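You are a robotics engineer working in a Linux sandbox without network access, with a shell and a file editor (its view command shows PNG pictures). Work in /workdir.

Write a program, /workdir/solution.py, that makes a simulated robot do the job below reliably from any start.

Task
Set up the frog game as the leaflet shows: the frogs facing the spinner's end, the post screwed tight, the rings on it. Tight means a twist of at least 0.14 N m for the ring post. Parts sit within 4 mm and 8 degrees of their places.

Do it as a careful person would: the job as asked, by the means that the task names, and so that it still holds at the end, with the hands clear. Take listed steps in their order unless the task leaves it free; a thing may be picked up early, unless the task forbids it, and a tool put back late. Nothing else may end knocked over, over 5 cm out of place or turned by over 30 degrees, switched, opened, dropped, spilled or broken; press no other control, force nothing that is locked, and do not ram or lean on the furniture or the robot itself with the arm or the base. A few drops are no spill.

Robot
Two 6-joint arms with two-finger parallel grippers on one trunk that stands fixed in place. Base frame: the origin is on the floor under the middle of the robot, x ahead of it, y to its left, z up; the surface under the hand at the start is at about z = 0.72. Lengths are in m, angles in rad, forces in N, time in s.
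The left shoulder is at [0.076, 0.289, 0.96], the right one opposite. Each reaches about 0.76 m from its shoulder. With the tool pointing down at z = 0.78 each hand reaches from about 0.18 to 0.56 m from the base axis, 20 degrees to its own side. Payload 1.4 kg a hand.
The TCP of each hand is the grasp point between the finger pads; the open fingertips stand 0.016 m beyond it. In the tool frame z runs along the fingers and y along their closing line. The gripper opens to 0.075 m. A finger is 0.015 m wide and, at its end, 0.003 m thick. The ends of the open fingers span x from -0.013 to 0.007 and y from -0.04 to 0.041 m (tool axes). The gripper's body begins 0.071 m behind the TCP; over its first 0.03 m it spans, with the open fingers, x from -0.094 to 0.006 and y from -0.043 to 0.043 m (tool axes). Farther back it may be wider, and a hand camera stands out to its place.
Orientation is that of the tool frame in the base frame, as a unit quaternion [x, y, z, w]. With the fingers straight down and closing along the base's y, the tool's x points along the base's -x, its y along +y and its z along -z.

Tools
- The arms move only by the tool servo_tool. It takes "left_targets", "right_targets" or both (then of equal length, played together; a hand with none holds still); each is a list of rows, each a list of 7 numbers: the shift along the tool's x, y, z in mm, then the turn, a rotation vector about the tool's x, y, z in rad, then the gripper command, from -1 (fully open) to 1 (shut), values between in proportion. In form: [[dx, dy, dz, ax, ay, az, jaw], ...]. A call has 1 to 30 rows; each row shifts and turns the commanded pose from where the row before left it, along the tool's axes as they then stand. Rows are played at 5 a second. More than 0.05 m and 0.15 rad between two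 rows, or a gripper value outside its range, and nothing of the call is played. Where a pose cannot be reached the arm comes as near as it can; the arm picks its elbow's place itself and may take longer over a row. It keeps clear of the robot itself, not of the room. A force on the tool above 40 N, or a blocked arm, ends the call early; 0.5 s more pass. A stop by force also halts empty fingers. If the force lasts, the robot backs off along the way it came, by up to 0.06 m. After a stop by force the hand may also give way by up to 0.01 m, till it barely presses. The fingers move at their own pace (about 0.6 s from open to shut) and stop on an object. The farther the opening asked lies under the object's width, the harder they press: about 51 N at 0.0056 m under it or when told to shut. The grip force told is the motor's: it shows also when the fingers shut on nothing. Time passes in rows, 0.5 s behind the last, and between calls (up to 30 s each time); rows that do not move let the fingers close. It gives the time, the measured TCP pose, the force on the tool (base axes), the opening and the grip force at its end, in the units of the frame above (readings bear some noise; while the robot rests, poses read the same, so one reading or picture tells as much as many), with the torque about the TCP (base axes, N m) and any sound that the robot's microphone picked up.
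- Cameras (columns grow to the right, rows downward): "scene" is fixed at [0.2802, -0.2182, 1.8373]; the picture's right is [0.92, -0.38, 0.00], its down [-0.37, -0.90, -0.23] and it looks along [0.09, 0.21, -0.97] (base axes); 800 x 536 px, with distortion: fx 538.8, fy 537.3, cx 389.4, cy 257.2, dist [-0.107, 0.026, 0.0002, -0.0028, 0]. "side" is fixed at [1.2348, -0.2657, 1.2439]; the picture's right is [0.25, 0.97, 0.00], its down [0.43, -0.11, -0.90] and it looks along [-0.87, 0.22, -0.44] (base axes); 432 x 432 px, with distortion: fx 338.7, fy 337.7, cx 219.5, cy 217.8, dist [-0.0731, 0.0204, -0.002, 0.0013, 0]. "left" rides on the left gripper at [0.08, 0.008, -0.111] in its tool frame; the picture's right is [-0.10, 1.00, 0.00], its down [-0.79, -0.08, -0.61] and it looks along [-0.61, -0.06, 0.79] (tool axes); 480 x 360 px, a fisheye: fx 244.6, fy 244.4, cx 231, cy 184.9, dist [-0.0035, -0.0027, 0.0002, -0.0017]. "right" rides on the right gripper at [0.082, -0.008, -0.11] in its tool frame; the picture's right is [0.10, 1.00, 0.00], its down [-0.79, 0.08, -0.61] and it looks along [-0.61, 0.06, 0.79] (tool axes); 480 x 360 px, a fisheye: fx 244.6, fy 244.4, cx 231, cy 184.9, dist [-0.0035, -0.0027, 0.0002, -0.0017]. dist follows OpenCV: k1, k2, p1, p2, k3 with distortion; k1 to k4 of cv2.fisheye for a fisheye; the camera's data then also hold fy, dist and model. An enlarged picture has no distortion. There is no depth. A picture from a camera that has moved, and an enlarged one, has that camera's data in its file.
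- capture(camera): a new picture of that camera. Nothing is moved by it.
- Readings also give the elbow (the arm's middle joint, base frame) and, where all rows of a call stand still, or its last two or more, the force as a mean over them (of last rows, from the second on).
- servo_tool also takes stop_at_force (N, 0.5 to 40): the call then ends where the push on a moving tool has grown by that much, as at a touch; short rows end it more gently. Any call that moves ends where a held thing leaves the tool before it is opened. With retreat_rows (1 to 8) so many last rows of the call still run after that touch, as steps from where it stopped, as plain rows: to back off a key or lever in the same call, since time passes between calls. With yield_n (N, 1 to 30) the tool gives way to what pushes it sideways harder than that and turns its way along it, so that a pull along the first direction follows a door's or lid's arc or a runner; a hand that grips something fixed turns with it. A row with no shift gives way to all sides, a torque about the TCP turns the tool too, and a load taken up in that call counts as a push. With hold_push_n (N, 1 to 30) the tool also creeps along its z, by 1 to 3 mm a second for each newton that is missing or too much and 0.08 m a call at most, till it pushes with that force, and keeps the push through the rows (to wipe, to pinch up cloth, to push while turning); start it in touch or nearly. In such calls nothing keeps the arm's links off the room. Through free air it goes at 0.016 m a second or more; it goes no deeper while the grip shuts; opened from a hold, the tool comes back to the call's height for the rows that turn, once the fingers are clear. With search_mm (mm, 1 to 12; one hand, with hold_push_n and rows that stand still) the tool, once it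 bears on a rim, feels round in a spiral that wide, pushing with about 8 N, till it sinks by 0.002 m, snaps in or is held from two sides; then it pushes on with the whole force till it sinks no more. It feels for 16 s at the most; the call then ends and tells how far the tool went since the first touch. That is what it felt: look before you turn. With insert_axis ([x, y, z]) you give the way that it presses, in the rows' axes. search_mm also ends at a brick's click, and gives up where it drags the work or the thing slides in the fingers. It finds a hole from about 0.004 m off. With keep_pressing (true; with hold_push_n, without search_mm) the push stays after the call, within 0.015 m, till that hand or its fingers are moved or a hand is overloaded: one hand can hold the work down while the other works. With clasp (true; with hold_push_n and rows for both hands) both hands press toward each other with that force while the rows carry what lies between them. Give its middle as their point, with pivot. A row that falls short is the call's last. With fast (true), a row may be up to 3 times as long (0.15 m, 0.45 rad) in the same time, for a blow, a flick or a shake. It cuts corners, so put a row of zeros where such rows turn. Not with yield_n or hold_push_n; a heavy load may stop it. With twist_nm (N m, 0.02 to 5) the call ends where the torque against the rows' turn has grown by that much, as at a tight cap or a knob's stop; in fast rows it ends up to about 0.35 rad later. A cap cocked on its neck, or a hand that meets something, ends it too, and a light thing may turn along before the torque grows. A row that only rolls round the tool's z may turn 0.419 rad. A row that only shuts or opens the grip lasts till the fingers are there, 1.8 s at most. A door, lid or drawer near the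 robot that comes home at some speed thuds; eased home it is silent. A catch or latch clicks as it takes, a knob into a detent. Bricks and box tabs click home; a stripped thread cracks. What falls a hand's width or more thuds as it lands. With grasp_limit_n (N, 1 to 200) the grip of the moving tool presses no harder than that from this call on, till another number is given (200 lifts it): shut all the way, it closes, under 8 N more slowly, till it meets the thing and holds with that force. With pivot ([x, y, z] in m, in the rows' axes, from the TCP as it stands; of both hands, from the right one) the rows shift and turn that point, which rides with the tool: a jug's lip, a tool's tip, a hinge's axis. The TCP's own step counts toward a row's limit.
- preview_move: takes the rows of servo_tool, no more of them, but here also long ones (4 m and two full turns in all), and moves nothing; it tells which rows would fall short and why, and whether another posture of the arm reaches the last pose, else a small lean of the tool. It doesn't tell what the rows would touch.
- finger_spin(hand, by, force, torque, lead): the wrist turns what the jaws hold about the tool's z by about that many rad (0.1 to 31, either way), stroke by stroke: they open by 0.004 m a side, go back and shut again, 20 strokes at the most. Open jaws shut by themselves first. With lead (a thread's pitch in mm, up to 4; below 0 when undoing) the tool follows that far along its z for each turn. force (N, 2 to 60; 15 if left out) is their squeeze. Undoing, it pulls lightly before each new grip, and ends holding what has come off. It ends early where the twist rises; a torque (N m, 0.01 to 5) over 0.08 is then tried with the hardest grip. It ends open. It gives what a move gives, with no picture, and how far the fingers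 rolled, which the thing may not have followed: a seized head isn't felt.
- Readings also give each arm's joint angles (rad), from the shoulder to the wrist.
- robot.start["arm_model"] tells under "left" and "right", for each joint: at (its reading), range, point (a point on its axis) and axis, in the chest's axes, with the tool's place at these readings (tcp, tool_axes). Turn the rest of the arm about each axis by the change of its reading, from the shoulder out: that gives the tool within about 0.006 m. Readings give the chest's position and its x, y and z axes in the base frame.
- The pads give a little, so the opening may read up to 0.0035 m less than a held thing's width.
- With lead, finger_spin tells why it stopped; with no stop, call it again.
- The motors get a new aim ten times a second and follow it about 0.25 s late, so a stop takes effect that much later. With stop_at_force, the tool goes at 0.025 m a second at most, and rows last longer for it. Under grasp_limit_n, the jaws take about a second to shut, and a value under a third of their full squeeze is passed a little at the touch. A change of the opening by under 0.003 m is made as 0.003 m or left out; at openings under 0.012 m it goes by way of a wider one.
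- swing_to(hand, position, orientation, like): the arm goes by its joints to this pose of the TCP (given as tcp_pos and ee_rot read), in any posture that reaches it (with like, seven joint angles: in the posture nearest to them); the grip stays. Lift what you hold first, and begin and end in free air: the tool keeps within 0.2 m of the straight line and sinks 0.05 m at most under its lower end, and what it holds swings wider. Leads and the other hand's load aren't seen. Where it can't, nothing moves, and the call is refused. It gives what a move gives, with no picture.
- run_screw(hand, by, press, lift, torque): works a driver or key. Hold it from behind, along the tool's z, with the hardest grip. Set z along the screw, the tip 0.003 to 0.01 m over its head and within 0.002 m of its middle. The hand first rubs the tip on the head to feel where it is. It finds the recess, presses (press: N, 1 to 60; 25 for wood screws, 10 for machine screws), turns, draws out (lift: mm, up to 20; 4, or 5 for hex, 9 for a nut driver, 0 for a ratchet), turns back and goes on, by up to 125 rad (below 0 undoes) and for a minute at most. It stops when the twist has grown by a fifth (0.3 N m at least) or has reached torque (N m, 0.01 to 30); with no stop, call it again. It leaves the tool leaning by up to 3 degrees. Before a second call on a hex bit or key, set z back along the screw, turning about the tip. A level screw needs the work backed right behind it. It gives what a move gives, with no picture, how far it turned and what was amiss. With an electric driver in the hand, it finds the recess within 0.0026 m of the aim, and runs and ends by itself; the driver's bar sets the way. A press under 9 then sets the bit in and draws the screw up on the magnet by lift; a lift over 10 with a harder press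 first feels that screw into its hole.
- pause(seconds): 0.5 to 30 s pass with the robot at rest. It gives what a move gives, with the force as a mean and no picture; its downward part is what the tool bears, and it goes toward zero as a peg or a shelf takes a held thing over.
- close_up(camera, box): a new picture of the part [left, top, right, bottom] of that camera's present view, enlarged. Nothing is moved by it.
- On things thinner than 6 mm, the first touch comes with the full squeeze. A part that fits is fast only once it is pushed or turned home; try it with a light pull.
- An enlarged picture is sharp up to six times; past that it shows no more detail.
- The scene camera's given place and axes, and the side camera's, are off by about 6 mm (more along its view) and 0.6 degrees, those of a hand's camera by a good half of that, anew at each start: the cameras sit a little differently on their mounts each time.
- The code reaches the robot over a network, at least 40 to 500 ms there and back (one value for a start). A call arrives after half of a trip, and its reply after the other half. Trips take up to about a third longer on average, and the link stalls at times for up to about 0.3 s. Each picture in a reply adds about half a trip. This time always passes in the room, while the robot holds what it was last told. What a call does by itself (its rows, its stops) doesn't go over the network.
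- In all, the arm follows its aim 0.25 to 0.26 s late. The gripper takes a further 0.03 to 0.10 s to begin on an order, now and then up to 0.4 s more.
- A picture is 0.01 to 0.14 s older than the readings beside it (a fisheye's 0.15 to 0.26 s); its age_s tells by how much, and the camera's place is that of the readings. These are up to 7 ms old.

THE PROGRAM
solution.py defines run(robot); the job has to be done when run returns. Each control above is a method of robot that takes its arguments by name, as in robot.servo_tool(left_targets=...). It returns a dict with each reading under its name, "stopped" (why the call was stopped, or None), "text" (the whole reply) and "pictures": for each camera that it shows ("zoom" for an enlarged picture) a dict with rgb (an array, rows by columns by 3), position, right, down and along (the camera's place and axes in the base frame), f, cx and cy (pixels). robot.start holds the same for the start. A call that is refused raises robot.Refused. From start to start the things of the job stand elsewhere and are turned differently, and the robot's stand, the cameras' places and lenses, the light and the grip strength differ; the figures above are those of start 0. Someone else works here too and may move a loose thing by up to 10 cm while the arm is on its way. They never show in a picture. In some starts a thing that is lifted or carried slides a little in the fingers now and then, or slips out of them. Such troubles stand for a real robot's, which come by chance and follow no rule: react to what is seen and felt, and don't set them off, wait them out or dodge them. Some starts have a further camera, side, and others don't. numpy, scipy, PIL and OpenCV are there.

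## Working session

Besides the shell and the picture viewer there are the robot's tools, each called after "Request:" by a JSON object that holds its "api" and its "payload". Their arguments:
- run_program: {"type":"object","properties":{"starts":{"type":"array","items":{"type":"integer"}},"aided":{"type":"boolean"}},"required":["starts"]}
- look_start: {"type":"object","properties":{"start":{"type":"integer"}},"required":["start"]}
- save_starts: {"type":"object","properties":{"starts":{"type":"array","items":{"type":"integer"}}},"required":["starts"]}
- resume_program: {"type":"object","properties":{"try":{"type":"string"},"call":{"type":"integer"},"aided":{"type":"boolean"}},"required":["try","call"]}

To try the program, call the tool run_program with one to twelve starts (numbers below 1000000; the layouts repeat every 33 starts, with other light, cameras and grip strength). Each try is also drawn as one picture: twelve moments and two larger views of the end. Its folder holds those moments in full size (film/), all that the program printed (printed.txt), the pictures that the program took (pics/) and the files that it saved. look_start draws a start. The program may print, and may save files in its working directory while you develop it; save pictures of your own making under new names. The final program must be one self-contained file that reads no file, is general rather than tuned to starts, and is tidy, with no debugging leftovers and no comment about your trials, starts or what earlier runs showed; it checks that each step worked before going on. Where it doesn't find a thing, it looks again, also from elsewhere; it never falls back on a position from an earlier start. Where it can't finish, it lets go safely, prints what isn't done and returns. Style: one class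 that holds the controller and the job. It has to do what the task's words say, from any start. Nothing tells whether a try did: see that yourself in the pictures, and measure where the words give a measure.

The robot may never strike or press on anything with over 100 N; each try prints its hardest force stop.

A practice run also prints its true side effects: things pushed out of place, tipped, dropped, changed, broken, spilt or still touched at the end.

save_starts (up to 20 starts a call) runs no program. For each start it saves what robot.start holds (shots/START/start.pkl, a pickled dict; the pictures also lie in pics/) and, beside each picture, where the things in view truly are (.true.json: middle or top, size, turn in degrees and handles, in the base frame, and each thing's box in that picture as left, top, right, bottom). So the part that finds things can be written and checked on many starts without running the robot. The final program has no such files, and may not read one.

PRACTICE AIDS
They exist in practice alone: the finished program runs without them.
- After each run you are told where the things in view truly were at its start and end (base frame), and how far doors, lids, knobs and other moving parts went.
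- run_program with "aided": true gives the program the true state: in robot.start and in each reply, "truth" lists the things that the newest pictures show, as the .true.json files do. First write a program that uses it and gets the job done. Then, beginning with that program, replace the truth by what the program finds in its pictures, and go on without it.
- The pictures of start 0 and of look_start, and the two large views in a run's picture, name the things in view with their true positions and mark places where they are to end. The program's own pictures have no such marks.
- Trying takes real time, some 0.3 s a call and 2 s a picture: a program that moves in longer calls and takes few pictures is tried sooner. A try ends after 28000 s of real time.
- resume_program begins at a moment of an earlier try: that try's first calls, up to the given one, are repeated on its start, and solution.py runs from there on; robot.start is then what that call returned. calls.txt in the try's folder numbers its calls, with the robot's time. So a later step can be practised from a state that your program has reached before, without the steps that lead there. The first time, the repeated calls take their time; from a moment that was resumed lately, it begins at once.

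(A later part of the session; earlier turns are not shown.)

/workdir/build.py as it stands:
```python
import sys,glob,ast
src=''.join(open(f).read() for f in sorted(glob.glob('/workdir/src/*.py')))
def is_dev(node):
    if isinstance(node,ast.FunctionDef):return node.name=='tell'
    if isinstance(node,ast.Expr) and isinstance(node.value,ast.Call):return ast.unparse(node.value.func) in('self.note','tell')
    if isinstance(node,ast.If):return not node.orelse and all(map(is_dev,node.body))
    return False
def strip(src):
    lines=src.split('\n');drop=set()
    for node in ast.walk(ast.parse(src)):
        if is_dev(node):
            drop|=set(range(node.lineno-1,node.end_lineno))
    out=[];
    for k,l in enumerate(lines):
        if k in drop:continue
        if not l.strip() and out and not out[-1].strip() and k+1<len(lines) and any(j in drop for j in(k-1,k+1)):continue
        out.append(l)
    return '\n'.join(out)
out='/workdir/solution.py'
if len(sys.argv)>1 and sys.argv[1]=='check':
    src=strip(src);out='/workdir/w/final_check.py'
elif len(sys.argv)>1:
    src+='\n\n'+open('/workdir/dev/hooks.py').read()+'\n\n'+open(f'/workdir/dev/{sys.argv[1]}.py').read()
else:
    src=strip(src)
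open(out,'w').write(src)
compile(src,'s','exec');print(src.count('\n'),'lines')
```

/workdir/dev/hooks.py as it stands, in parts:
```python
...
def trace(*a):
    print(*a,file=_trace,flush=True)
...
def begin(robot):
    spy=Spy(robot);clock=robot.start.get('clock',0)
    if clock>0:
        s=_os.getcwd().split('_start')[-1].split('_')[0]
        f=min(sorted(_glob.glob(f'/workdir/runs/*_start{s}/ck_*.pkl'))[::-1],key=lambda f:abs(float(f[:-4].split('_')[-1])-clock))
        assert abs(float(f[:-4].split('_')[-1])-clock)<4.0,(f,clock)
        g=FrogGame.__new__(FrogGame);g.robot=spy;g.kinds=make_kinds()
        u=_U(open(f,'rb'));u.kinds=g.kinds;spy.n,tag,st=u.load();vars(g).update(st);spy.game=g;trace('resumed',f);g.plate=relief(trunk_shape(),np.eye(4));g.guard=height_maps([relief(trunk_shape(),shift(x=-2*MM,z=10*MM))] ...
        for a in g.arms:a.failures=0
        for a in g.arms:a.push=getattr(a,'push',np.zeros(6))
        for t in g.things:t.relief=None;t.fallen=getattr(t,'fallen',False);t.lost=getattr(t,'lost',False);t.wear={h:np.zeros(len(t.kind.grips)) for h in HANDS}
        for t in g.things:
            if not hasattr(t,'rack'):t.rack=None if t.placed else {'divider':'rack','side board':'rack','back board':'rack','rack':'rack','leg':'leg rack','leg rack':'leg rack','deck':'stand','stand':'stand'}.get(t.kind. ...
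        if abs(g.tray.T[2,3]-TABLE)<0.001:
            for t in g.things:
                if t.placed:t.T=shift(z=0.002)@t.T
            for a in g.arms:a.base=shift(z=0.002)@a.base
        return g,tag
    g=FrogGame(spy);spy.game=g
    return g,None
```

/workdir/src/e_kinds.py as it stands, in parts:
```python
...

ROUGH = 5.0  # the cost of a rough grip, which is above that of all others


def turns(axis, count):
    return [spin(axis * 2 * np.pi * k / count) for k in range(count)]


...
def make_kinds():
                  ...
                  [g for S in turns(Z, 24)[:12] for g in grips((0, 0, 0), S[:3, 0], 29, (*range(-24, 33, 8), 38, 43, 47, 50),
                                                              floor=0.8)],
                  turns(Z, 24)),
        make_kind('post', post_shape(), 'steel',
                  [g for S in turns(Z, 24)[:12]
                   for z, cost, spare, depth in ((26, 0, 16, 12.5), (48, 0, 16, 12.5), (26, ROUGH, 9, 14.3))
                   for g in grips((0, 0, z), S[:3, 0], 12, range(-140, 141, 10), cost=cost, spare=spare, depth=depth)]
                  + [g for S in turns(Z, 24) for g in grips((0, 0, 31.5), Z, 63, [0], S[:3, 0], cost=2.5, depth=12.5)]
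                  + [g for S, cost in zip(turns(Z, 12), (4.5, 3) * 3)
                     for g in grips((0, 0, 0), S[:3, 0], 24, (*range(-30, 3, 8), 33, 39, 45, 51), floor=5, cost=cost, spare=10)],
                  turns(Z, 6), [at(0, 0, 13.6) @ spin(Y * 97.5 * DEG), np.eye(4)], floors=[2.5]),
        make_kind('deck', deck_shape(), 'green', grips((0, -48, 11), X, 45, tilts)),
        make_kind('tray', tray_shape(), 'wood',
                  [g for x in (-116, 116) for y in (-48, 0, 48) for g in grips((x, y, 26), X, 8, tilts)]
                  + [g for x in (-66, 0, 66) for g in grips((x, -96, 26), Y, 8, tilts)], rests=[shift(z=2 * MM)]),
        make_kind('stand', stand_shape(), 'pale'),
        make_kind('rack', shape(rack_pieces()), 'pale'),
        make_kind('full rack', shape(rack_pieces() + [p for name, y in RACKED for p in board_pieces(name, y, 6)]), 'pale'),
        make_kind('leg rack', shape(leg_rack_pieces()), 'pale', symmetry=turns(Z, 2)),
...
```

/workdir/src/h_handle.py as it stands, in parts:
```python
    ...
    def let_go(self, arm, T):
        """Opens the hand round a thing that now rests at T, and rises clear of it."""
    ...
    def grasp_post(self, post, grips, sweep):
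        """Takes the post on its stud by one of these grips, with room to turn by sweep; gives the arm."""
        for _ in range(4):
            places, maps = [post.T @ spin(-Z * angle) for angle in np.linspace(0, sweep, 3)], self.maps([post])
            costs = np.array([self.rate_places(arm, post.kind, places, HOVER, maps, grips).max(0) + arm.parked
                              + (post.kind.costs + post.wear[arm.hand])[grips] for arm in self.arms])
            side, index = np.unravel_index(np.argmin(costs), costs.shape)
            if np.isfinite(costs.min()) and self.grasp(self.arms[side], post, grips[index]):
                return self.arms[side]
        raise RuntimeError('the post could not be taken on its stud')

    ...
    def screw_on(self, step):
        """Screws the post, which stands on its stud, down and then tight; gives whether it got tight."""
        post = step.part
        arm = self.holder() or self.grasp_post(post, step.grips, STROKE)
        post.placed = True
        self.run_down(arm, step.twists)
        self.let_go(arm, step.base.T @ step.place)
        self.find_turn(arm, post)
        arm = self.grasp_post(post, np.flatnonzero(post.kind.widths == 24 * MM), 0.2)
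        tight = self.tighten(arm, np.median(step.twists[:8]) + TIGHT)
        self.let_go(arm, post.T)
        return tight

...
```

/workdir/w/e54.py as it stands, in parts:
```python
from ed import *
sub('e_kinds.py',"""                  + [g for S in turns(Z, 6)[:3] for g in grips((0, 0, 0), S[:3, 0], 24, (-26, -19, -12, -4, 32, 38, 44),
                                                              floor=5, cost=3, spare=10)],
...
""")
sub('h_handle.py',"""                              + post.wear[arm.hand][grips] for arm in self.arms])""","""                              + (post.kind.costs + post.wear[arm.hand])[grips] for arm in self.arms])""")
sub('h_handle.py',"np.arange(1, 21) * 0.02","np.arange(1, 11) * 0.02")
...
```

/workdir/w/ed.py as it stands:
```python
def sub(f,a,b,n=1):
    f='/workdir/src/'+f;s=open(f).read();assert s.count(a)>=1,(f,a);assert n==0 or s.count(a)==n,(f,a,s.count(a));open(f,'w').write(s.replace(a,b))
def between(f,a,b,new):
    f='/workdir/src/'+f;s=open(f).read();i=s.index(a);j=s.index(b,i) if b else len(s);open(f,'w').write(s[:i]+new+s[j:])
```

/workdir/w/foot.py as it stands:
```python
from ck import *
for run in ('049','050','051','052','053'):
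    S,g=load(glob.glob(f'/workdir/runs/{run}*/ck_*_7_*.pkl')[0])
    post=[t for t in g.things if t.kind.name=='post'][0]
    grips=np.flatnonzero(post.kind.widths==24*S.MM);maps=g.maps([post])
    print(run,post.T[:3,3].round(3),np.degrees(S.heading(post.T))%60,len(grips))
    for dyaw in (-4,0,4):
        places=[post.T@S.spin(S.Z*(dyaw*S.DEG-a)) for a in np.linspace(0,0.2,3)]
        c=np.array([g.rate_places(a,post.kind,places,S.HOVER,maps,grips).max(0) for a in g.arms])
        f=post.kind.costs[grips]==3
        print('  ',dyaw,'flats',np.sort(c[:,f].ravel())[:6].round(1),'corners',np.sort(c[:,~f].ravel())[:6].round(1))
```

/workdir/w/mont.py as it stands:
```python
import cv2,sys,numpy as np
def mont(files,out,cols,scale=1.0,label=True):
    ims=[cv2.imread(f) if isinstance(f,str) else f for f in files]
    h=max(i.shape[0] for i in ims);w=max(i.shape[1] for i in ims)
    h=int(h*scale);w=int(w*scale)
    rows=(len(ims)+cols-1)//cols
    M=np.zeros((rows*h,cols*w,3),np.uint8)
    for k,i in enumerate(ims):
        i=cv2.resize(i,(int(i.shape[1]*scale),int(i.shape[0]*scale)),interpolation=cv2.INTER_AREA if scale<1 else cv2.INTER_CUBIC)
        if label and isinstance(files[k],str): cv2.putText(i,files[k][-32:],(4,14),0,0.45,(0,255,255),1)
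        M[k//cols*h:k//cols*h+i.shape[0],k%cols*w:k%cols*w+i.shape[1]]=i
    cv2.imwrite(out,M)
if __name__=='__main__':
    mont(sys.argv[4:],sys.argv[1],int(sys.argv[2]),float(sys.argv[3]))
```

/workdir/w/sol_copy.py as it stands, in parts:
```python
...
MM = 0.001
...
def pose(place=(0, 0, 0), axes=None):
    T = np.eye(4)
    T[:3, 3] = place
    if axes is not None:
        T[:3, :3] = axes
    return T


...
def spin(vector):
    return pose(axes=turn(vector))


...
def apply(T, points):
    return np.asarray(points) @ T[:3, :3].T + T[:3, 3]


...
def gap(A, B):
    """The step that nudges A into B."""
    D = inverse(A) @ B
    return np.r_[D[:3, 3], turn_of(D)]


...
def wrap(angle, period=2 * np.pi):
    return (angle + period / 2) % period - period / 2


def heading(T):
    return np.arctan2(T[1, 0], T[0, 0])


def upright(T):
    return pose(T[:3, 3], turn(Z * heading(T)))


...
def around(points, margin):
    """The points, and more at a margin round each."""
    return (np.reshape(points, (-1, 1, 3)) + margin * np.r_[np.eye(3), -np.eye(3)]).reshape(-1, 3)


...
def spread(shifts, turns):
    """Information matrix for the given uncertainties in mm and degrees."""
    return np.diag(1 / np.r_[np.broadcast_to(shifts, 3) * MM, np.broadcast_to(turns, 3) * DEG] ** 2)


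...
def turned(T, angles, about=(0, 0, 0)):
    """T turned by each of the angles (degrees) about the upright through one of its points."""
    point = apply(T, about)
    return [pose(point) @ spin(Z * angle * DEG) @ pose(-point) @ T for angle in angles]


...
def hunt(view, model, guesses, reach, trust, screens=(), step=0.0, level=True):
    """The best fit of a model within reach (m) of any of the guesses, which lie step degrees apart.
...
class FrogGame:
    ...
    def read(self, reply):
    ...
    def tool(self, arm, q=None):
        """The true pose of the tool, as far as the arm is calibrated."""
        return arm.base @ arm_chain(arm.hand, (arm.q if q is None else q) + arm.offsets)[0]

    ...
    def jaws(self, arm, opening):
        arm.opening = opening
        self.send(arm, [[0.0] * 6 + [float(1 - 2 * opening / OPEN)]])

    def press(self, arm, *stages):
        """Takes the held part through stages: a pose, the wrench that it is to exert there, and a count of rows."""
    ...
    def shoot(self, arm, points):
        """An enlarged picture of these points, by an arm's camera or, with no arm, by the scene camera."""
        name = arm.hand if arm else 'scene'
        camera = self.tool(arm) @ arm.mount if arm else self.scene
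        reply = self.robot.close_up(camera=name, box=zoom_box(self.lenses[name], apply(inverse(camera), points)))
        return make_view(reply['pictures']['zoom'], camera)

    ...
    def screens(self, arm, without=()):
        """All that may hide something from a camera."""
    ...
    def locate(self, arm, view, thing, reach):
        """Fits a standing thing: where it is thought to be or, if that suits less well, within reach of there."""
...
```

View /workdir/w/m.png

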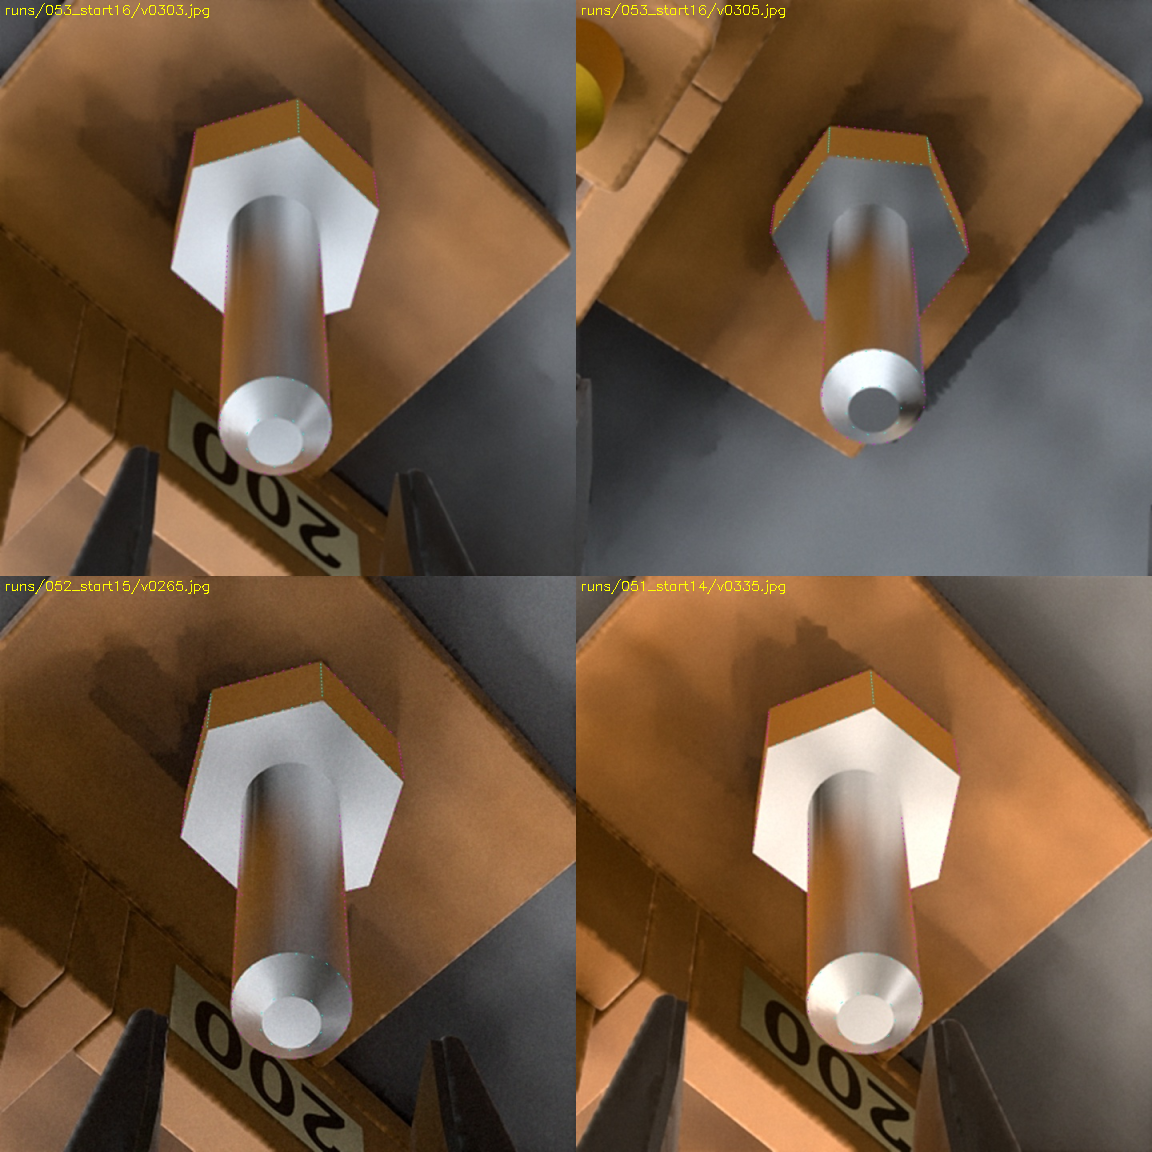

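```bash
cd /workdir; for f in runs/*/trace.txt; do if grep -q -E "tighten|stroke" $f; then echo "== $f"; grep -E "stroke" $f | sed -E 's/.*M=([-0-9.]+).*/\1/' | tr '\n' ' '; echo; grep -E "\] turn" $f | sed -E 's/.*yaw/yaw/' | tr '\n' ' '; grep -E "tighten" $f | sed -E 's/.*angle=([-0-9.]+) M=([-0-9.]+)( w=([0-9.]+))?.*/\1:\2(\4)/' | tr '\n' ' '; echo; fi; done; grep -il crack runs/*/printed.txt runs/*/trace.txt; python3 w/mont.py w/m.png 3 0.55 runs/054*/v0355.jpg runs/054*/v0357.jpg runs/054*/v0612.jpg
```

```text
== runs/029_start0/trace.txt
['clock: 640.6', 'right_tcp_pos: [0.3152, -0.0759, 0.7934]', 'right_ee_rot: [-0.367, 0.93, 0.021, 0.035]', 'right_contact_force: [-0.5, 0.1, -1.4]', 'right_mean force: [-0.7, 0.12, -1.61]', 'right_moment: [0.01, -0.02, 0.02]', 'right_gripper_width: 0.0187', 'right_grip_force: 0.1', 'right_joint angles: [0.717, 0.557, 0.0, 1.88, 0.625, 1.553, -0.033]', 'right_elbow: [0.1798, -0.1951, 1.1839]', 'fingers rolled: 1.501', 'strokes: 2'] [  3.87  -3.89   4.12  -1.08   0.17 -85.36] ['clock: 723.2', 'right_tcp_pos: [0.3111, -0.0831, 0.8035]', 'right_ee_rot: [0.579, 0.815, 0.001, -0.019]', 'right_contact_force: [-5.7, -2.5, 4.7]', 'right_mean force: [-4.92, -1.93, 4.34]', 'right_moment: [-0.1, -0.38, -0.13]', 'right_gripper_width: 0.0745', 'right_grip_force: 0.0', 'right_joint angles: [0.565, 0.412, 0.0, 2.082, 0.66, 1.536, 1.801]', 'right_elbow: [0.1661, -0.233, 1.2021]', 'fingers rolled: 1.763', 'strokes: 4'] [  8.96 -23.02  13.76  -2.86   7.67 160.51] ['clock: 796.7', 'right_tcp_pos: [0.3142, -0.0865, 0.7935]', 'right_ee_rot: [0.384, 0.922, 0.038, 0.008]', 'right_contact_force: [0.5, 0.2, 0.2]', 'right_mean force: [0.14, 0.64, 0.19]', 'right_moment: [0.05, 0.0, -0.01]', 'right_gripper_width: 0.0749', 'right_grip_force: 0.1', 'right_joint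 angles: [0.553, 0.438, 0.0, 2.094, 0.538, 1.538, 1.344]', 'right_elbow: [0.1722, -0.2311, 1.199]', 'fingers rolled: 0.454', 'strokes: 3'] [  11.68  -14.41    2.88   -2.11   -2.01 -173.65] ['clock: 887.2', 'right_tcp_pos: [0.3275, -0.0721, 0.7896]', 'right_ee_rot: [0.427, 0.904, -0.008, -0.007]', 'right_contact_force: [-0.8, 0.3, 1.9]', 'right_mean force: [-1.96, -0.24, 1.29]', 'right_moment: [-0.17, 0.09, 0.42]', 'right_gripper_width: 0.0169', 'right_grip_force: 10.5', 'right_joint angles: [0.579, 0.555, 0.0, 1.915, 0.693, 1.567, 1.463]', 'right_elbow: [0.193, -0.2132, 1.1839]', 'fingers rolled: 0.0', 'strokes: 1', 'stopped: the grip shut on nothing'] [   1.92   -4.82    0.91    4.58   -7.91 -178.81] 

== runs/032_start0/trace.txt
0.09 0.05 0.09 0.06 0.07 0.09 0.06 0.02 0.14 
    if not any(self.tighten(thing) for _ in range(4)):     if not any(self.tighten(thing) for _ in range(4)):   File "solution.py", line 1740, in tighten 
== runs/033_start0/trace.txt

    trace(TIGHT,g.tighten(post));g.find_flats(arm,post);trace('yaw',np.degrees(heading(post.T))%60)   File "solution.py", line 1741, in tighten 
== runs/034_start0/trace.txt
-0.21 0.01 0.09 0.25 0.07 0.03 0.06 -0.19 0.15 -0.22 -0.2 -0.19 -0.24 0.12 0.08 -0.25 -0.22 -0.2 -0.21 0.1 0.21 0.14 -0.2 -0.21 -0.21 
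    trace(TIGHT,g.tighten(post));flats()   File "solution.py", line 1748, in tighten 
== runs/036_start0/trace.txt
0.08 0.09 0.11 0.11 0.08 0.07 0.06 0.08 0.1 0.08 0.06 0.14 0.24 
yaw=36.61 0.04:0.26(22.7) 0.08:0.22(22.7) 0.12:0.26(22.7) 0.16:0.46(22.7) 
== runs/038_start1/trace.txt
0.05 0.06 0.08 0.05 0.05 0.07 0.06 0.06 0.16 0.25 
yaw=27.94 0.02:0.36(22.7) 
== runs/039_start2/trace.txt
0.08 0.06 0.07 0.06 0.09 0.07 0.11 0.06 0.1 0.24 0.3 
yaw=33.85 0.02:0.21(22.7) 0.04:0.35(22.7) 
== runs/041_start3/trace.txt
0.07 0.04 0.05 0.05 0.05 0.08 0.08 0.08 0.06 0.06 0.31 0.3 
yaw=29.69 0.02:0.22(22.7) 0.04:0.38(22.7) 
== runs/049_start12/trace.txt
0.11 -0.03 0.03 0.04 0.06 0.04 0.01 0.05 0.32 0.28 
yaw=28.52 0.02:0.26(22.8) 0.04:0.32(22.8) 
== runs/050_start13/trace.txt
0.09 0.05 0.08 0.1 0.07 0.1 0.06 0.08 0.08 0.08 0.06 0.07 0.07 0.09 0.26 0.32 
yaw=29.5 0.02:0.24(22.7) 0.04:0.31(22.7) 
== runs/051_start14/trace.txt
0.06 0.07 0.06 0.04 0.09 0.04 0.06 0.1 0.08 0.2 0.19 
yaw=31.08 0.02:0.3(22.4) 
== runs/052_start15/trace.txt
0.06 0.03 0.05 0.04 0.1 0.04 0.07 0.02 0.3 0.29 
yaw=34.46 0.02:0.34(22.8) 
== runs/053_start16/trace.txt
0.08 0.08 0.09 0.04 0.05 0.09 0.06 0.11 0.13 0.29 0.3 0.31 0.3 
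yaw=30.55 yaw=30.25 0.02:0.27(22.6) 0.04:0.44(22.9) 
== runs/054_start17/trace.txt
0.06 0.05 0.09 0.07 0.09 0.08 0.09 0.1 0.07 0.12 0.05 0.07 0.01 0.07 0.13 0.1 0.1 0.07 0.1 
yaw=37.28 0.02:0.18(25.9) 0.04:0.26(25.9) 0.06:0.18(25.9) 0.08:0.26(25.9) 0.1:0.29(25.9) 0.12:0.24(25.9) 0.14:0.31(25.9) 
```

View /workdir/w/m.png

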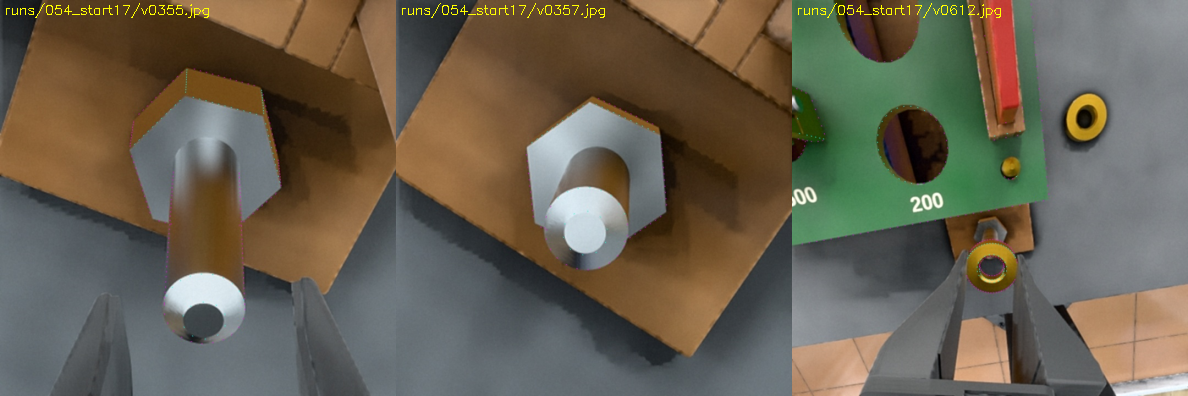

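```bash
cd /workdir; ls runs/041*/ck_* runs/052*/ck_* | head -24; ls dev; grep -n -i -E "tight|twist" start0/*.txt 2>/dev/null | head
```

```text
runs/041_start3/ck_0033_-1_105.90.pkl
runs/041_start3/ck_0033_0_105.90.pkl
runs/041_start3/ck_0068_1_170.70.pkl
runs/041_start3/ck_0090_2_208.70.pkl
runs/041_start3/ck_0110_3_247.60.pkl
runs/041_start3/ck_0157_4_329.80.pkl
runs/041_start3/ck_0187_5_380.20.pkl
runs/041_start3/ck_0207_6_413.40.pkl
runs/041_start3/ck_0310_7_646.20.pkl
runs/041_start3/ck_0328_8_684.70.pkl
runs/052_start15/ck_0034_-1_103.50.pkl
runs/052_start15/ck_0055_0_143.80.pkl
runs/052_start15/ck_0079_1_188.60.pkl
runs/052_start15/ck_0102_2_234.30.pkl
runs/052_start15/ck_0122_3_274.40.pkl
runs/052_start15/ck_0142_4_311.80.pkl
runs/052_start15/ck_0160_5_343.60.pkl
runs/052_start15/ck_0179_6_375.80.pkl
runs/052_start15/ck_0273_7_593.90.pkl
runs/052_start15/ck_0291_8_628.50.pkl
runs/052_start15/ck_0392_9_813.00.pkl
runs/052_start15/ck_0426_10_886.70.pkl
runs/052_start15/ck_0450_11_928.40.pkl
runs/052_start15/ck_0466_12_958.60.pkl
__pycache__
base.py
core.py
fit.py
hooks.py
kin0.py
p1.py
p10.py
p11.py
p12.py
p13.py
p14.py
p15.py
p2.py
p3.py
p4.py
p5.py
p6.py
p7.py
p8.py
p9.py
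pm.py
```

```bash
cd /workdir; cat > w/e55.py <<'E'
from ed import *
sub('e_kinds.py',"""                  + [g for S, cost in zip(turns(Z, 12), (4.5, 3) * 3)
                     for g in grips((0, 0, 0), S[:3, 0], 24, (*range(-30, 3, 8), 33, 39, 45, 51), floor=5, cost=cost, spare=10)],
""","""                  + [g for S, cost in zip(turns(Z, 12), (3, 4.9) * 3) for g in grips(
                      (0, 0, 0), S[:3, 0], POST_FOOT, (*range(-34, 3, 6), 33, 39, 45, 51), floor=5, cost=cost, spare=8)],
""")
sub('e_kinds.py',"ROUGH = 5.0  # the cost of a rough grip, which is above that of all others\n","ROUGH = 5.0       # the cost of a rough grip, which is above that of all others\nPOST_FOOT = 25.6  # the mean width of the post's six-sided foot in mm\n")
sub('h_handle.py',"(post.kind.costs + post.wear[arm.hand])[grips]","(2 * post.kind.costs + post.wear[arm.hand])[grips]")
sub('h_handle.py',"post.kind.widths == 24 * MM","post.kind.widths == POST_FOOT * MM")
E
cd w && python3 e55.py; cd ..; python3 build.py p3; cd w; sed -i 's/==24\*S.MM/==25.6*S.MM/' foot.py; OMP_NUM_THREADS=1 python3 foot.py; cd ..
cat > dev/p16.py <<'E'
def run(robot):
    g,tag=begin(robot)
    post=[t for t in g.things if t.kind.name=='post'][0]
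    grips=np.flatnonzero((post.kind.widths==POST_FOOT*MM)&(post.kind.costs==3))
    def yaw(arm):
        view=g.shoot(arm,around(apply(post.T,post.kind.model.corners),0.03))
        fit=hunt(view,post.kind.model,turned(post.T,range(0,60,10)),0.008,spread(2,(0.5,0.5,10)),g.screens(arm,[post]),10)
        tray=g.locate(arm,view,g.tray,0.01)
        post.T=pose(post.T[:3,3],upright(fit.T)[:3,:3])
        trace('YAW',round(wrap(np.degrees(heading(fit.T)-heading(tray.T)),60),1),'tray',round(np.degrees(heading(tray.T)),1),round(fit.support,2),round(tray.support,2))
    def sweep(arm,angles,stop):
        seat=g.tool(arm)@arm.grip;out=[]
        for a in angles:
            g.press(arm,(seat@spin(-Z*a),np.zeros(6),1))
            m=[arm.twist]+[g.read(g.robot.pause(seconds=0.5))[arm.hand+'_moment'][2] for _ in range(2)]
            now=g.tool(arm)@arm.grip
            trace(f"  a={a:.2f} got={-gap(seat,now)[5]:.3f} M={np.round(m,2)} F={np.round(g.reply[arm.hand+'_contact_force'],1)} w={arm.width*1e3:.1f}")
            if stop(np.mean(m)):break
    try:
        arm=g.grasp_post(post,grips,0.2)
        trace('tilt',np.degrees(np.arccos(-g.tool(arm)[2,2])),arm.hand)
        seat=g.tool(arm)@arm.grip
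        g.jaws(arm,arm.held_width+0.009);trace('free')
        sweep(arm,np.arange(1,6)*0.02,lambda m:False)
        g.let_go(arm,post.T);yaw(arm)
        arm=g.grasp_post(post,grips,-0.2);trace('undo',np.degrees(np.arccos(-g.tool(arm)[2,2])))
        sweep(arm,-np.arange(1,13)*0.02,lambda m:False)
        g.let_go(arm,post.T);yaw(arm)
        for target in (0.17,0.24,0.31,0.38,0.46,0.56,0.7,0.9):
            arm=g.grasp_post(post,grips,0.2);trace('target',target,np.degrees(np.arccos(-g.tool(arm)[2,2])))
            sweep(arm,np.arange(1,14)*0.02,lambda m:m>target)
            g.let_go(arm,post.T);yaw(arm)
    except Exception as e:
        print('FAILED',e);trace(_tb.format_exc())
E
python3 build.py p16; sed -i 's/^        for a in g.arms:a.failures=0/        for a in g.arms:a.failures=0/' dev/hooks.py
```

```text
2411 lines
049 [0.32 0.01 0.73] 27.69726025400425 132
   -4 flats [3.6 inf inf inf inf inf] corners [0.9 1.3 1.4 1.5 1.7 2. ]
   0 flats [3.4 3.4 3.6 inf inf inf] corners [0.9 1.  1.  1.2 1.3 1.4]
   4 flats [3.4 3.4 3.6 3.7 inf inf] corners [1.  1.  1.1 1.1 1.1 2.9]
050 [0.32 0.12 0.73] 29.228964491203854 132
   -4 flats [1.7 1.9 2.3 2.9 3.  3. ] corners [1.5 1.7 2.5 3.3 3.4 3.7]
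   0 flats [2.8 2.9 3.  3.1 3.2 3.5] corners [1.4 1.6 1.9 3.3 3.4 3.7]
   4 flats [2.9 3.  3.1 3.2 3.4 3.5] corners [1.3 1.4 1.6 1.8 1.9 2.9]
051 [ 0.4  -0.06  0.73] 30.867199286160513 132
   -4 flats [0.8 0.8 0.9 0.9 1.  1.1] corners [1.2 1.2 1.2 1.2 1.2 1.3]
   0 flats [0.9 1.  1.  1.1 1.2 1.3] corners [1.1 1.2 1.2 1.2 1.2 1.3]
   4 flats [0.9 1.  1.  1.1 1.2 1.4] corners [1.1 1.2 1.3 1.3 1.3 1.3]
052 [ 0.29 -0.    0.73] 33.757438904990735 132
   -4 flats [3.  3.1 3.3 3.3 3.7 inf] corners [1.1 2.9 2.9 3.3 inf inf]
   0 flats [3.  3.1 3.1 3.2 3.5 inf] corners [1.  1.2 2.9 3.1 inf inf]
   4 flats [2.9 3.  3.1 3.1 3.2 3.3] corners [1.1 2.9 2.9 3.  inf inf]
053 [ 0.31 -0.04  0.73] 29.698296467560652 132
   -4 flats [2.9 3.  3.1 3.2 3.4 3.5] corners [0.9 1.  1.4 1.9 2.9 2.9]
   0 flats [2.9 3.  3.1 3.2 3.3 3.4] corners [1.  1.  1.  1.1 3.  3. ]
   4 flats [2.9 3.  3.  3.1 3.3 3.3] corners [1.  1.  1.1 1.2 3.  3. ]
2429 lines
```

Request:
{"api": "resume_program", "payload": {"try": "052_start15", "call": 273}}

```text
start 15: the program ran to its end; ended at 863 s after 254 calls; force stops 0; side effects: none; picture: runs/055_start15/film.png
truly, at the start (base frame, m): green game deck middle [0.465, 0.364, 0.76], turned -87.0 degrees; blue lane divider middle [0.543, -0.054, 0.748], turned 4.0 degrees; red side board middle [0.548, -0.129, 0.763], turned 4.0 degrees; blue lane divider middle [0.545, -0.091, 0.748], turned 4.0 degrees; red side board middle [0.551, -0.167, 0.763], turned 4.0 degrees; yellow back board middle [0.554, -0.205, 0.783], turned 4.0 degrees; game leg middle [0.312, 0.426, 0.77], turned -97.0 degrees; game leg middle [0.305, 0.375, 0.77], turned -97.0 degrees; game leg middle [0.299, 0.323, 0.77], turned -97.0 degrees; game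 leg middle [0.293, 0.271, 0.77], turned -97.0 degrees; large brass frog middle [0.398, -0.15, 0.749], turned -124.0 degrees; small brass frog middle [0.459, -0.301, 0.742], turned -98.0 degrees; small brass frog middle [0.472, -0.362, 0.742], turned 45.0 degrees; paddle spinner middle [0.566, -0.265, 0.73], turned 178.0 degrees; brass throwing ring middle [0.304, -0.065, 0.724], turned -132.0 degrees; brass throwing ring middle [0.394, -0.254, 0.724], turned -23.0 degrees
truly, at the end (base frame, m): green game deck middle [0.465, 0.364, 0.76], turned -87.0 degrees; blue lane divider middle [0.421, 0.121, 0.752], turned 3.0 degrees; red side board middle [0.548, -0.13, 0.763], turned 5.0 degrees; blue lane divider middle [0.424, 0.057, 0.752], turned 3.0 degrees; red side board middle [0.551, -0.168, 0.763], turned 5.0 degrees; yellow back board middle [0.554, -0.206, 0.783], turned 4.0 degrees; game leg middle [0.511, -0.009, 0.775], turned -177.0 degrees; game leg middle [0.501, 0.196, 0.775], turned -177.0 degrees; game leg middle [0.345, -0.018, 0.775], turned -87.0 degrees; game leg middle [0.335, 0.188, 0.775], turned -177.0 degrees; large brass frog middle [0.398, -0.15, 0.749], turned -124.0 degrees; small brass frog middle [0.459, -0.301, 0.742], turned -98.0 degrees; small brass frog middle [0.472, -0.362, 0.742], turned 45.0 degrees; paddle spinner middle [0.566, -0.265, 0.73], turned 178.0 degrees; brass throwing ring middle [0.304, -0.065, 0.724], turned -132.0 degrees; brass throwing ring middle [0.394, -0.254, 0.724], turned -23.0 degrees
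```

```bash
cd /workdir; cat runs/055*/trace.txt | grep -E "YAW|a=|target|undo|free|tilt|REPLY|FAILED" | head -100; ls runs/055*
```

```text
tilt 9.515482278396753 right
free
  a=0.02 got=0.016 M=[0.   0.   0.04] F=[-1.2 -1.1  0.3] w=34.6
  a=0.04 got=0.040 M=[0.03 0.04 0.02] F=[-1.3 -0.8  1.3] w=34.6
  a=0.06 got=0.060 M=[0.03 0.03 0.02] F=[-0.6 -1.1  0.3] w=34.6
  a=0.08 got=0.079 M=[ 0.02  0.   -0.02] F=[-0.1 -0.8  0.7] w=34.6
  a=0.10 got=0.099 M=[-0.03  0.    0.02] F=[-0.9 -1.4  1. ] w=34.6
YAW -0.0 tray -86.8 0.9 0.97
undo 3.6434262738373446
  a=-0.02 got=-0.006 M=[-0.17 -0.21 -0.14] F=[ 1.9  2.6 -1.1] w=22.8
  a=-0.04 got=-0.019 M=[-0.29 -0.27 -0.23] F=[ 2.   2.8 -1.6] w=22.8
  a=-0.06 got=-0.033 M=[-0.31 -0.24 -0.25] F=[2.  0.5 0. ] w=22.8
  a=-0.08 got=-0.051 M=[-0.25 -0.25 -0.27] F=[ 1.   1.4 -0.5] w=22.8
  a=-0.10 got=-0.073 M=[-0.26 -0.3  -0.27] F=[ 0.4  1.3 -0.3] w=22.8
  a=-0.12 got=-0.093 M=[-0.27 -0.27 -0.29] F=[ 1.2  1.8 -0.6] w=22.8
  a=-0.14 got=-0.119 M=[-0.32 -0.26 -0.26] F=[1.3 1.6 0.1] w=22.8
  a=-0.16 got=-0.136 M=[-0.24 -0.27 -0.27] F=[1.4 1.3 0.7] w=22.8
  a=-0.18 got=-0.153 M=[-0.25 -0.25 -0.22] F=[1.5 1.5 0. ] w=22.8
  a=-0.20 got=-0.173 M=[-0.22 -0.23 -0.21] F=[ 1.1  0.9 -0.9] w=22.8
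  a=-0.22 got=-0.198 M=[-0.25 -0.22 -0.23] F=[ 1.5  0.9 -0.9] w=22.8
  a=-0.24 got=-0.216 M=[-0.21 -0.19 -0.23] F=[ 1.3  1.3 -0.6] w=22.8
YAW 11.6 tray -86.7 0.86 0.94
target 0.17 3.7880784704878083
  a=0.02 got=0.006 M=[0.19 0.16 0.2 ] F=[-1.  -1.2  1.5] w=22.8
YAW 11.7 tray -86.7 0.86 0.96
target 0.24 3.5137573815610468
  a=0.02 got=0.008 M=[0.17 0.17 0.15] F=[-0.8 -1.1  1.5] w=22.8
  a=0.04 got=0.021 M=[0.16 0.16 0.19] F=[-0.7 -1.4 -0.1] w=22.8
  a=0.06 got=0.039 M=[0.22 0.19 0.2 ] F=[-2.  -2.5 -0.4] w=22.8
  a=0.08 got=0.060 M=[0.25 0.19 0.19] F=[-1.3 -2.1  0.3] w=22.8
  a=0.10 got=0.083 M=[0.25 0.23 0.23] F=[-1.8 -1.3  0.3] w=22.8
  a=0.12 got=0.098 M=[0.26 0.24 0.27] F=[-1.9 -2.2  1.4] w=22.8
YAW 6.9 tray -86.8 0.86 0.92
target 0.31 9.851105587340175
  a=0.02 got=0.006 M=[0.2  0.24 0.24] F=[-1.5 -2.4  1. ] w=22.8
  a=0.04 got=0.017 M=[0.24 0.22 0.22] F=[-1.1 -2.2  1. ] w=22.8
  a=0.06 got=0.040 M=[0.28 0.29 0.24] F=[-0.4 -1.8  0.3] w=22.8
  a=0.08 got=0.060 M=[0.3  0.23 0.24] F=[-1.5 -1.2  1.4] w=22.8
  a=0.10 got=0.069 M=[0.27 0.23 0.24] F=[-0.1 -1.9  1.1] w=22.8
  a=0.12 got=0.091 M=[0.24 0.29 0.26] F=[-0.2 -1.8 -0.4] w=22.8
  a=0.14 got=0.106 M=[0.26 0.26 0.28] F=[-0.7 -1.8  2. ] w=22.8
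  a=0.16 got=0.130 M=[0.38 0.3  0.34] F=[-1.2 -0.7  0.9] w=22.8
YAW 0.4 tray -86.7 0.89 0.97
target 0.38 9.81796890434934
  a=0.02 got=0.006 M=[0.38 0.28 0.25] F=[-1.3 -2.4  0.4] w=22.8
  a=0.04 got=0.009 M=[0.46 0.44 0.49] F=[-0.9 -2.6  0.7] w=22.8
YAW 0.3 tray -86.7 0.9 0.96
target 0.46 15.894165415672063
  a=0.02 got=0.005 M=[0.23 0.22 0.2 ] F=[-2.2 -2.9  0.7] w=22.8
  a=0.04 got=0.012 M=[0.24 0.26 0.27] F=[-1.8 -1.2  0.3] w=22.8
  a=0.06 got=0.022 M=[0.38 0.38 0.36] F=[-1.5 -2.3  1.2] w=22.8
  a=0.08 got=0.031 M=[0.52 0.4  0.45] F=[-1.6 -2.   0.4] w=22.8
  a=0.10 got=0.038 M=[0.67 0.7  0.68] F=[-0.9 -2.5  0.2] w=22.8
YAW 0.4 tray -86.7 0.96 1.0
target 0.56 3.681655221927643
  a=0.02 got=0.005 M=[0.23 0.29 0.17] F=[-1.9 -2.   0.5] w=22.8
  a=0.04 got=0.009 M=[0.35 0.4  0.26] F=[-1.7 -1.4  0.8] w=22.8
  a=0.06 got=0.011 M=[0.5  0.4  0.41] F=[-0.8 -0.8 -0.1] w=22.8
  a=0.08 got=0.018 M=[0.6  0.57 0.52] F=[-1.2 -2.7  1.4] w=22.8
YAW -0.0 tray -86.7 0.86 0.91
target 0.7 15.676006187139597
  a=0.02 got=0.004 M=[0.32 0.21 0.27] F=[-1.3 -3.2  0.1] w=22.8
  a=0.04 got=0.009 M=[0.43 0.36 0.35] F=[-2.4 -2.4 -0.6] w=22.8
  a=0.06 got=0.015 M=[0.52 0.46 0.46] F=[-1.5 -2.3 -0.5] w=22.8
  a=0.08 got=0.021 M=[0.65 0.56 0.58] F=[-1.3 -2.1  1.3] w=22.8
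  a=0.10 got=0.030 M=[0.76 0.65 0.64] F=[-0.8 -2.6  0.3] w=22.8
  a=0.12 got=0.040 M=[0.99 0.85 0.91] F=[-0.9 -2.7  0. ] w=23.2
YAW 0.6 tray -86.7 0.96 1.0
target 0.9 3.4165788084499322
  a=0.02 got=0.005 M=[0.28 0.3  0.29] F=[-1.7 -2.3  1.1] w=22.8
  a=0.04 got=0.007 M=[0.35 0.37 0.32] F=[-0.8 -2.3  0.9] w=22.8
  a=0.06 got=0.016 M=[0.45 0.45 0.44] F=[-0.8 -0.6  0.6] w=22.8
  a=0.08 got=0.021 M=[0.58 0.57 0.51] F=[-2.4 -2.3  1. ] w=22.8
  a=0.10 got=0.028 M=[0.74 0.63 0.62] F=[-1.6 -0.9  0.9] w=22.8
  a=0.12 got=0.035 M=[0.82 0.84 0.8 ] F=[-0.7 -0.5  0.7] w=22.8
  a=0.14 got=0.046 M=[1.01 1.01 0.86] F=[-1.1 -2.7  0.3] w=22.8
YAW 0.2 tray -86.9 0.86 0.91
calls.txt
film
film.png
pics
printed.txt
solution.py
trace.txt
v0275.jpg
v0275.pkl
v0297.jpg
v0297.pkl
v0299.jpg
v0299.pkl
v0341.jpg
v0341.pkl
v0343.jpg
v0343.pkl
v0352.jpg
v0352.pkl
v0354.jpg
v0354.pkl
v0378.jpg
v0378.pkl
v0380.jpg
v0380.pkl
v0410.jpg
v0410.pkl
v0412.jpg
v0412.pkl
v0427.jpg
v0427.pkl
v0429.jpg
v0429.pkl
v0450.jpg
v0450.pkl
v0452.jpg
v0452.pkl
v0470.jpg
v0470.pkl
v0472.jpg
v0472.pkl
v0497.jpg
v0497.pkl
v0499.jpg
v0499.pkl
v0527.jpg
v0527.pkl
```

```bash
cd /workdir; cat dev/p16.py; cat build.py; wc -l src/*
```

```text
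def run(robot):
    g,tag=begin(robot)
    post=[t for t in g.things if t.kind.name=='post'][0]
    grips=np.flatnonzero((post.kind.widths==POST_FOOT*MM)&(post.kind.costs==3))
    def yaw(arm):
        view=g.shoot(arm,around(apply(post.T,post.kind.model.corners),0.03))
        fit=hunt(view,post.kind.model,turned(post.T,range(0,60,10)),0.008,spread(2,(0.5,0.5,10)),g.screens(arm,[post]),10)
        tray=g.locate(arm,view,g.tray,0.01)
        post.T=pose(post.T[:3,3],upright(fit.T)[:3,:3])
        trace('YAW',round(wrap(np.degrees(heading(fit.T)-heading(tray.T)),60),1),'tray',round(np.degrees(heading(tray.T)),1),round(fit.support,2),round(tray.support,2))
    def sweep(arm,angles,stop):
        seat=g.tool(arm)@arm.grip;out=[]
        for a in angles:
            g.press(arm,(seat@spin(-Z*a),np.zeros(6),1))
            m=[arm.twist]+[g.read(g.robot.pause(seconds=0.5))[arm.hand+'_moment'][2] for _ in range(2)]
            now=g.tool(arm)@arm.grip
            trace(f"  a={a:.2f} got={-gap(seat,now)[5]:.3f} M={np.round(m,2)} F={np.round(g.reply[arm.hand+'_contact_force'],1)} w={arm.width*1e3:.1f}")
            if stop(np.mean(m)):break
    try:
        arm=g.grasp_post(post,grips,0.2)
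        trace('tilt',np.degrees(np.arccos(-g.tool(arm)[2,2])),arm.hand)
        seat=g.tool(arm)@arm.grip
        g.jaws(arm,arm.held_width+0.009);trace('free')
        sweep(arm,np.arange(1,6)*0.02,lambda m:False)
        g.let_go(arm,post.T);yaw(arm)
        arm=g.grasp_post(post,grips,-0.2);trace('undo',np.degrees(np.arccos(-g.tool(arm)[2,2])))
        sweep(arm,-np.arange(1,13)*0.02,lambda m:False)
        g.let_go(arm,post.T);yaw(arm)
        for target in (0.17,0.24,0.31,0.38,0.46,0.56,0.7,0.9):
            arm=g.grasp_post(post,grips,0.2);trace('target',target,np.degrees(np.arccos(-g.tool(arm)[2,2])))
            sweep(arm,np.arange(1,14)*0.02,lambda m:m>target)
            g.let_go(arm,post.T);yaw(arm)
    except Exception as e:
        print('FAILED',e);trace(_tb.format_exc())
import sys,glob,ast
src=''.join(open(f).read() for f in sorted(glob.glob('/workdir/src/*.py')))
def is_dev(node):
    if isinstance(node,ast.FunctionDef):return node.name=='tell'
    if isinstance(node,ast.Expr) and isinstance(node.value,ast.Call):return ast.unparse(node.value.func) in('self.note','tell')
    if isinstance(node,ast.If):return not node.orelse and all(map(is_dev,node.body))
    return False
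def strip(src):
    lines=src.split('\n');drop=set()
    for node in ast.walk(ast.parse(src)):
        if is_dev(node):
            drop|=set(range(node.lineno-1,node.end_lineno))
    out=[];
    for k,l in enumerate(lines):
        if k in drop:continue
        if not l.strip() and out and not out[-1].strip() and k+1<len(lines) and any(j in drop for j in(k-1,k+1)):continue
        out.append(l)
    return '\n'.join(out)
out='/workdir/solution.py'
if len(sys.argv)>1 and sys.argv[1]=='check':
    src=strip(src);out='/workdir/w/final_check.py'
elif len(sys.argv)>1:
    src+='\n\n'+open('/workdir/dev/hooks.py').read()+'\n\n'+open(f'/workdir/dev/{sys.argv[1]}.py').read()
else:
    src=strip(src)
open(out,'w').write(src)
compile(src,'s','exec');print(src.count('\n'),'lines')
   261 src/a_geom.py
   166 src/b_parts.py
   278 src/c_vision.py
   100 src/d_arm.py
   219 src/e_kinds.py
   234 src/f_control.py
   338 src/g_look.py
   535 src/h_handle.py
   189 src/i_job.py
  2320 total
```

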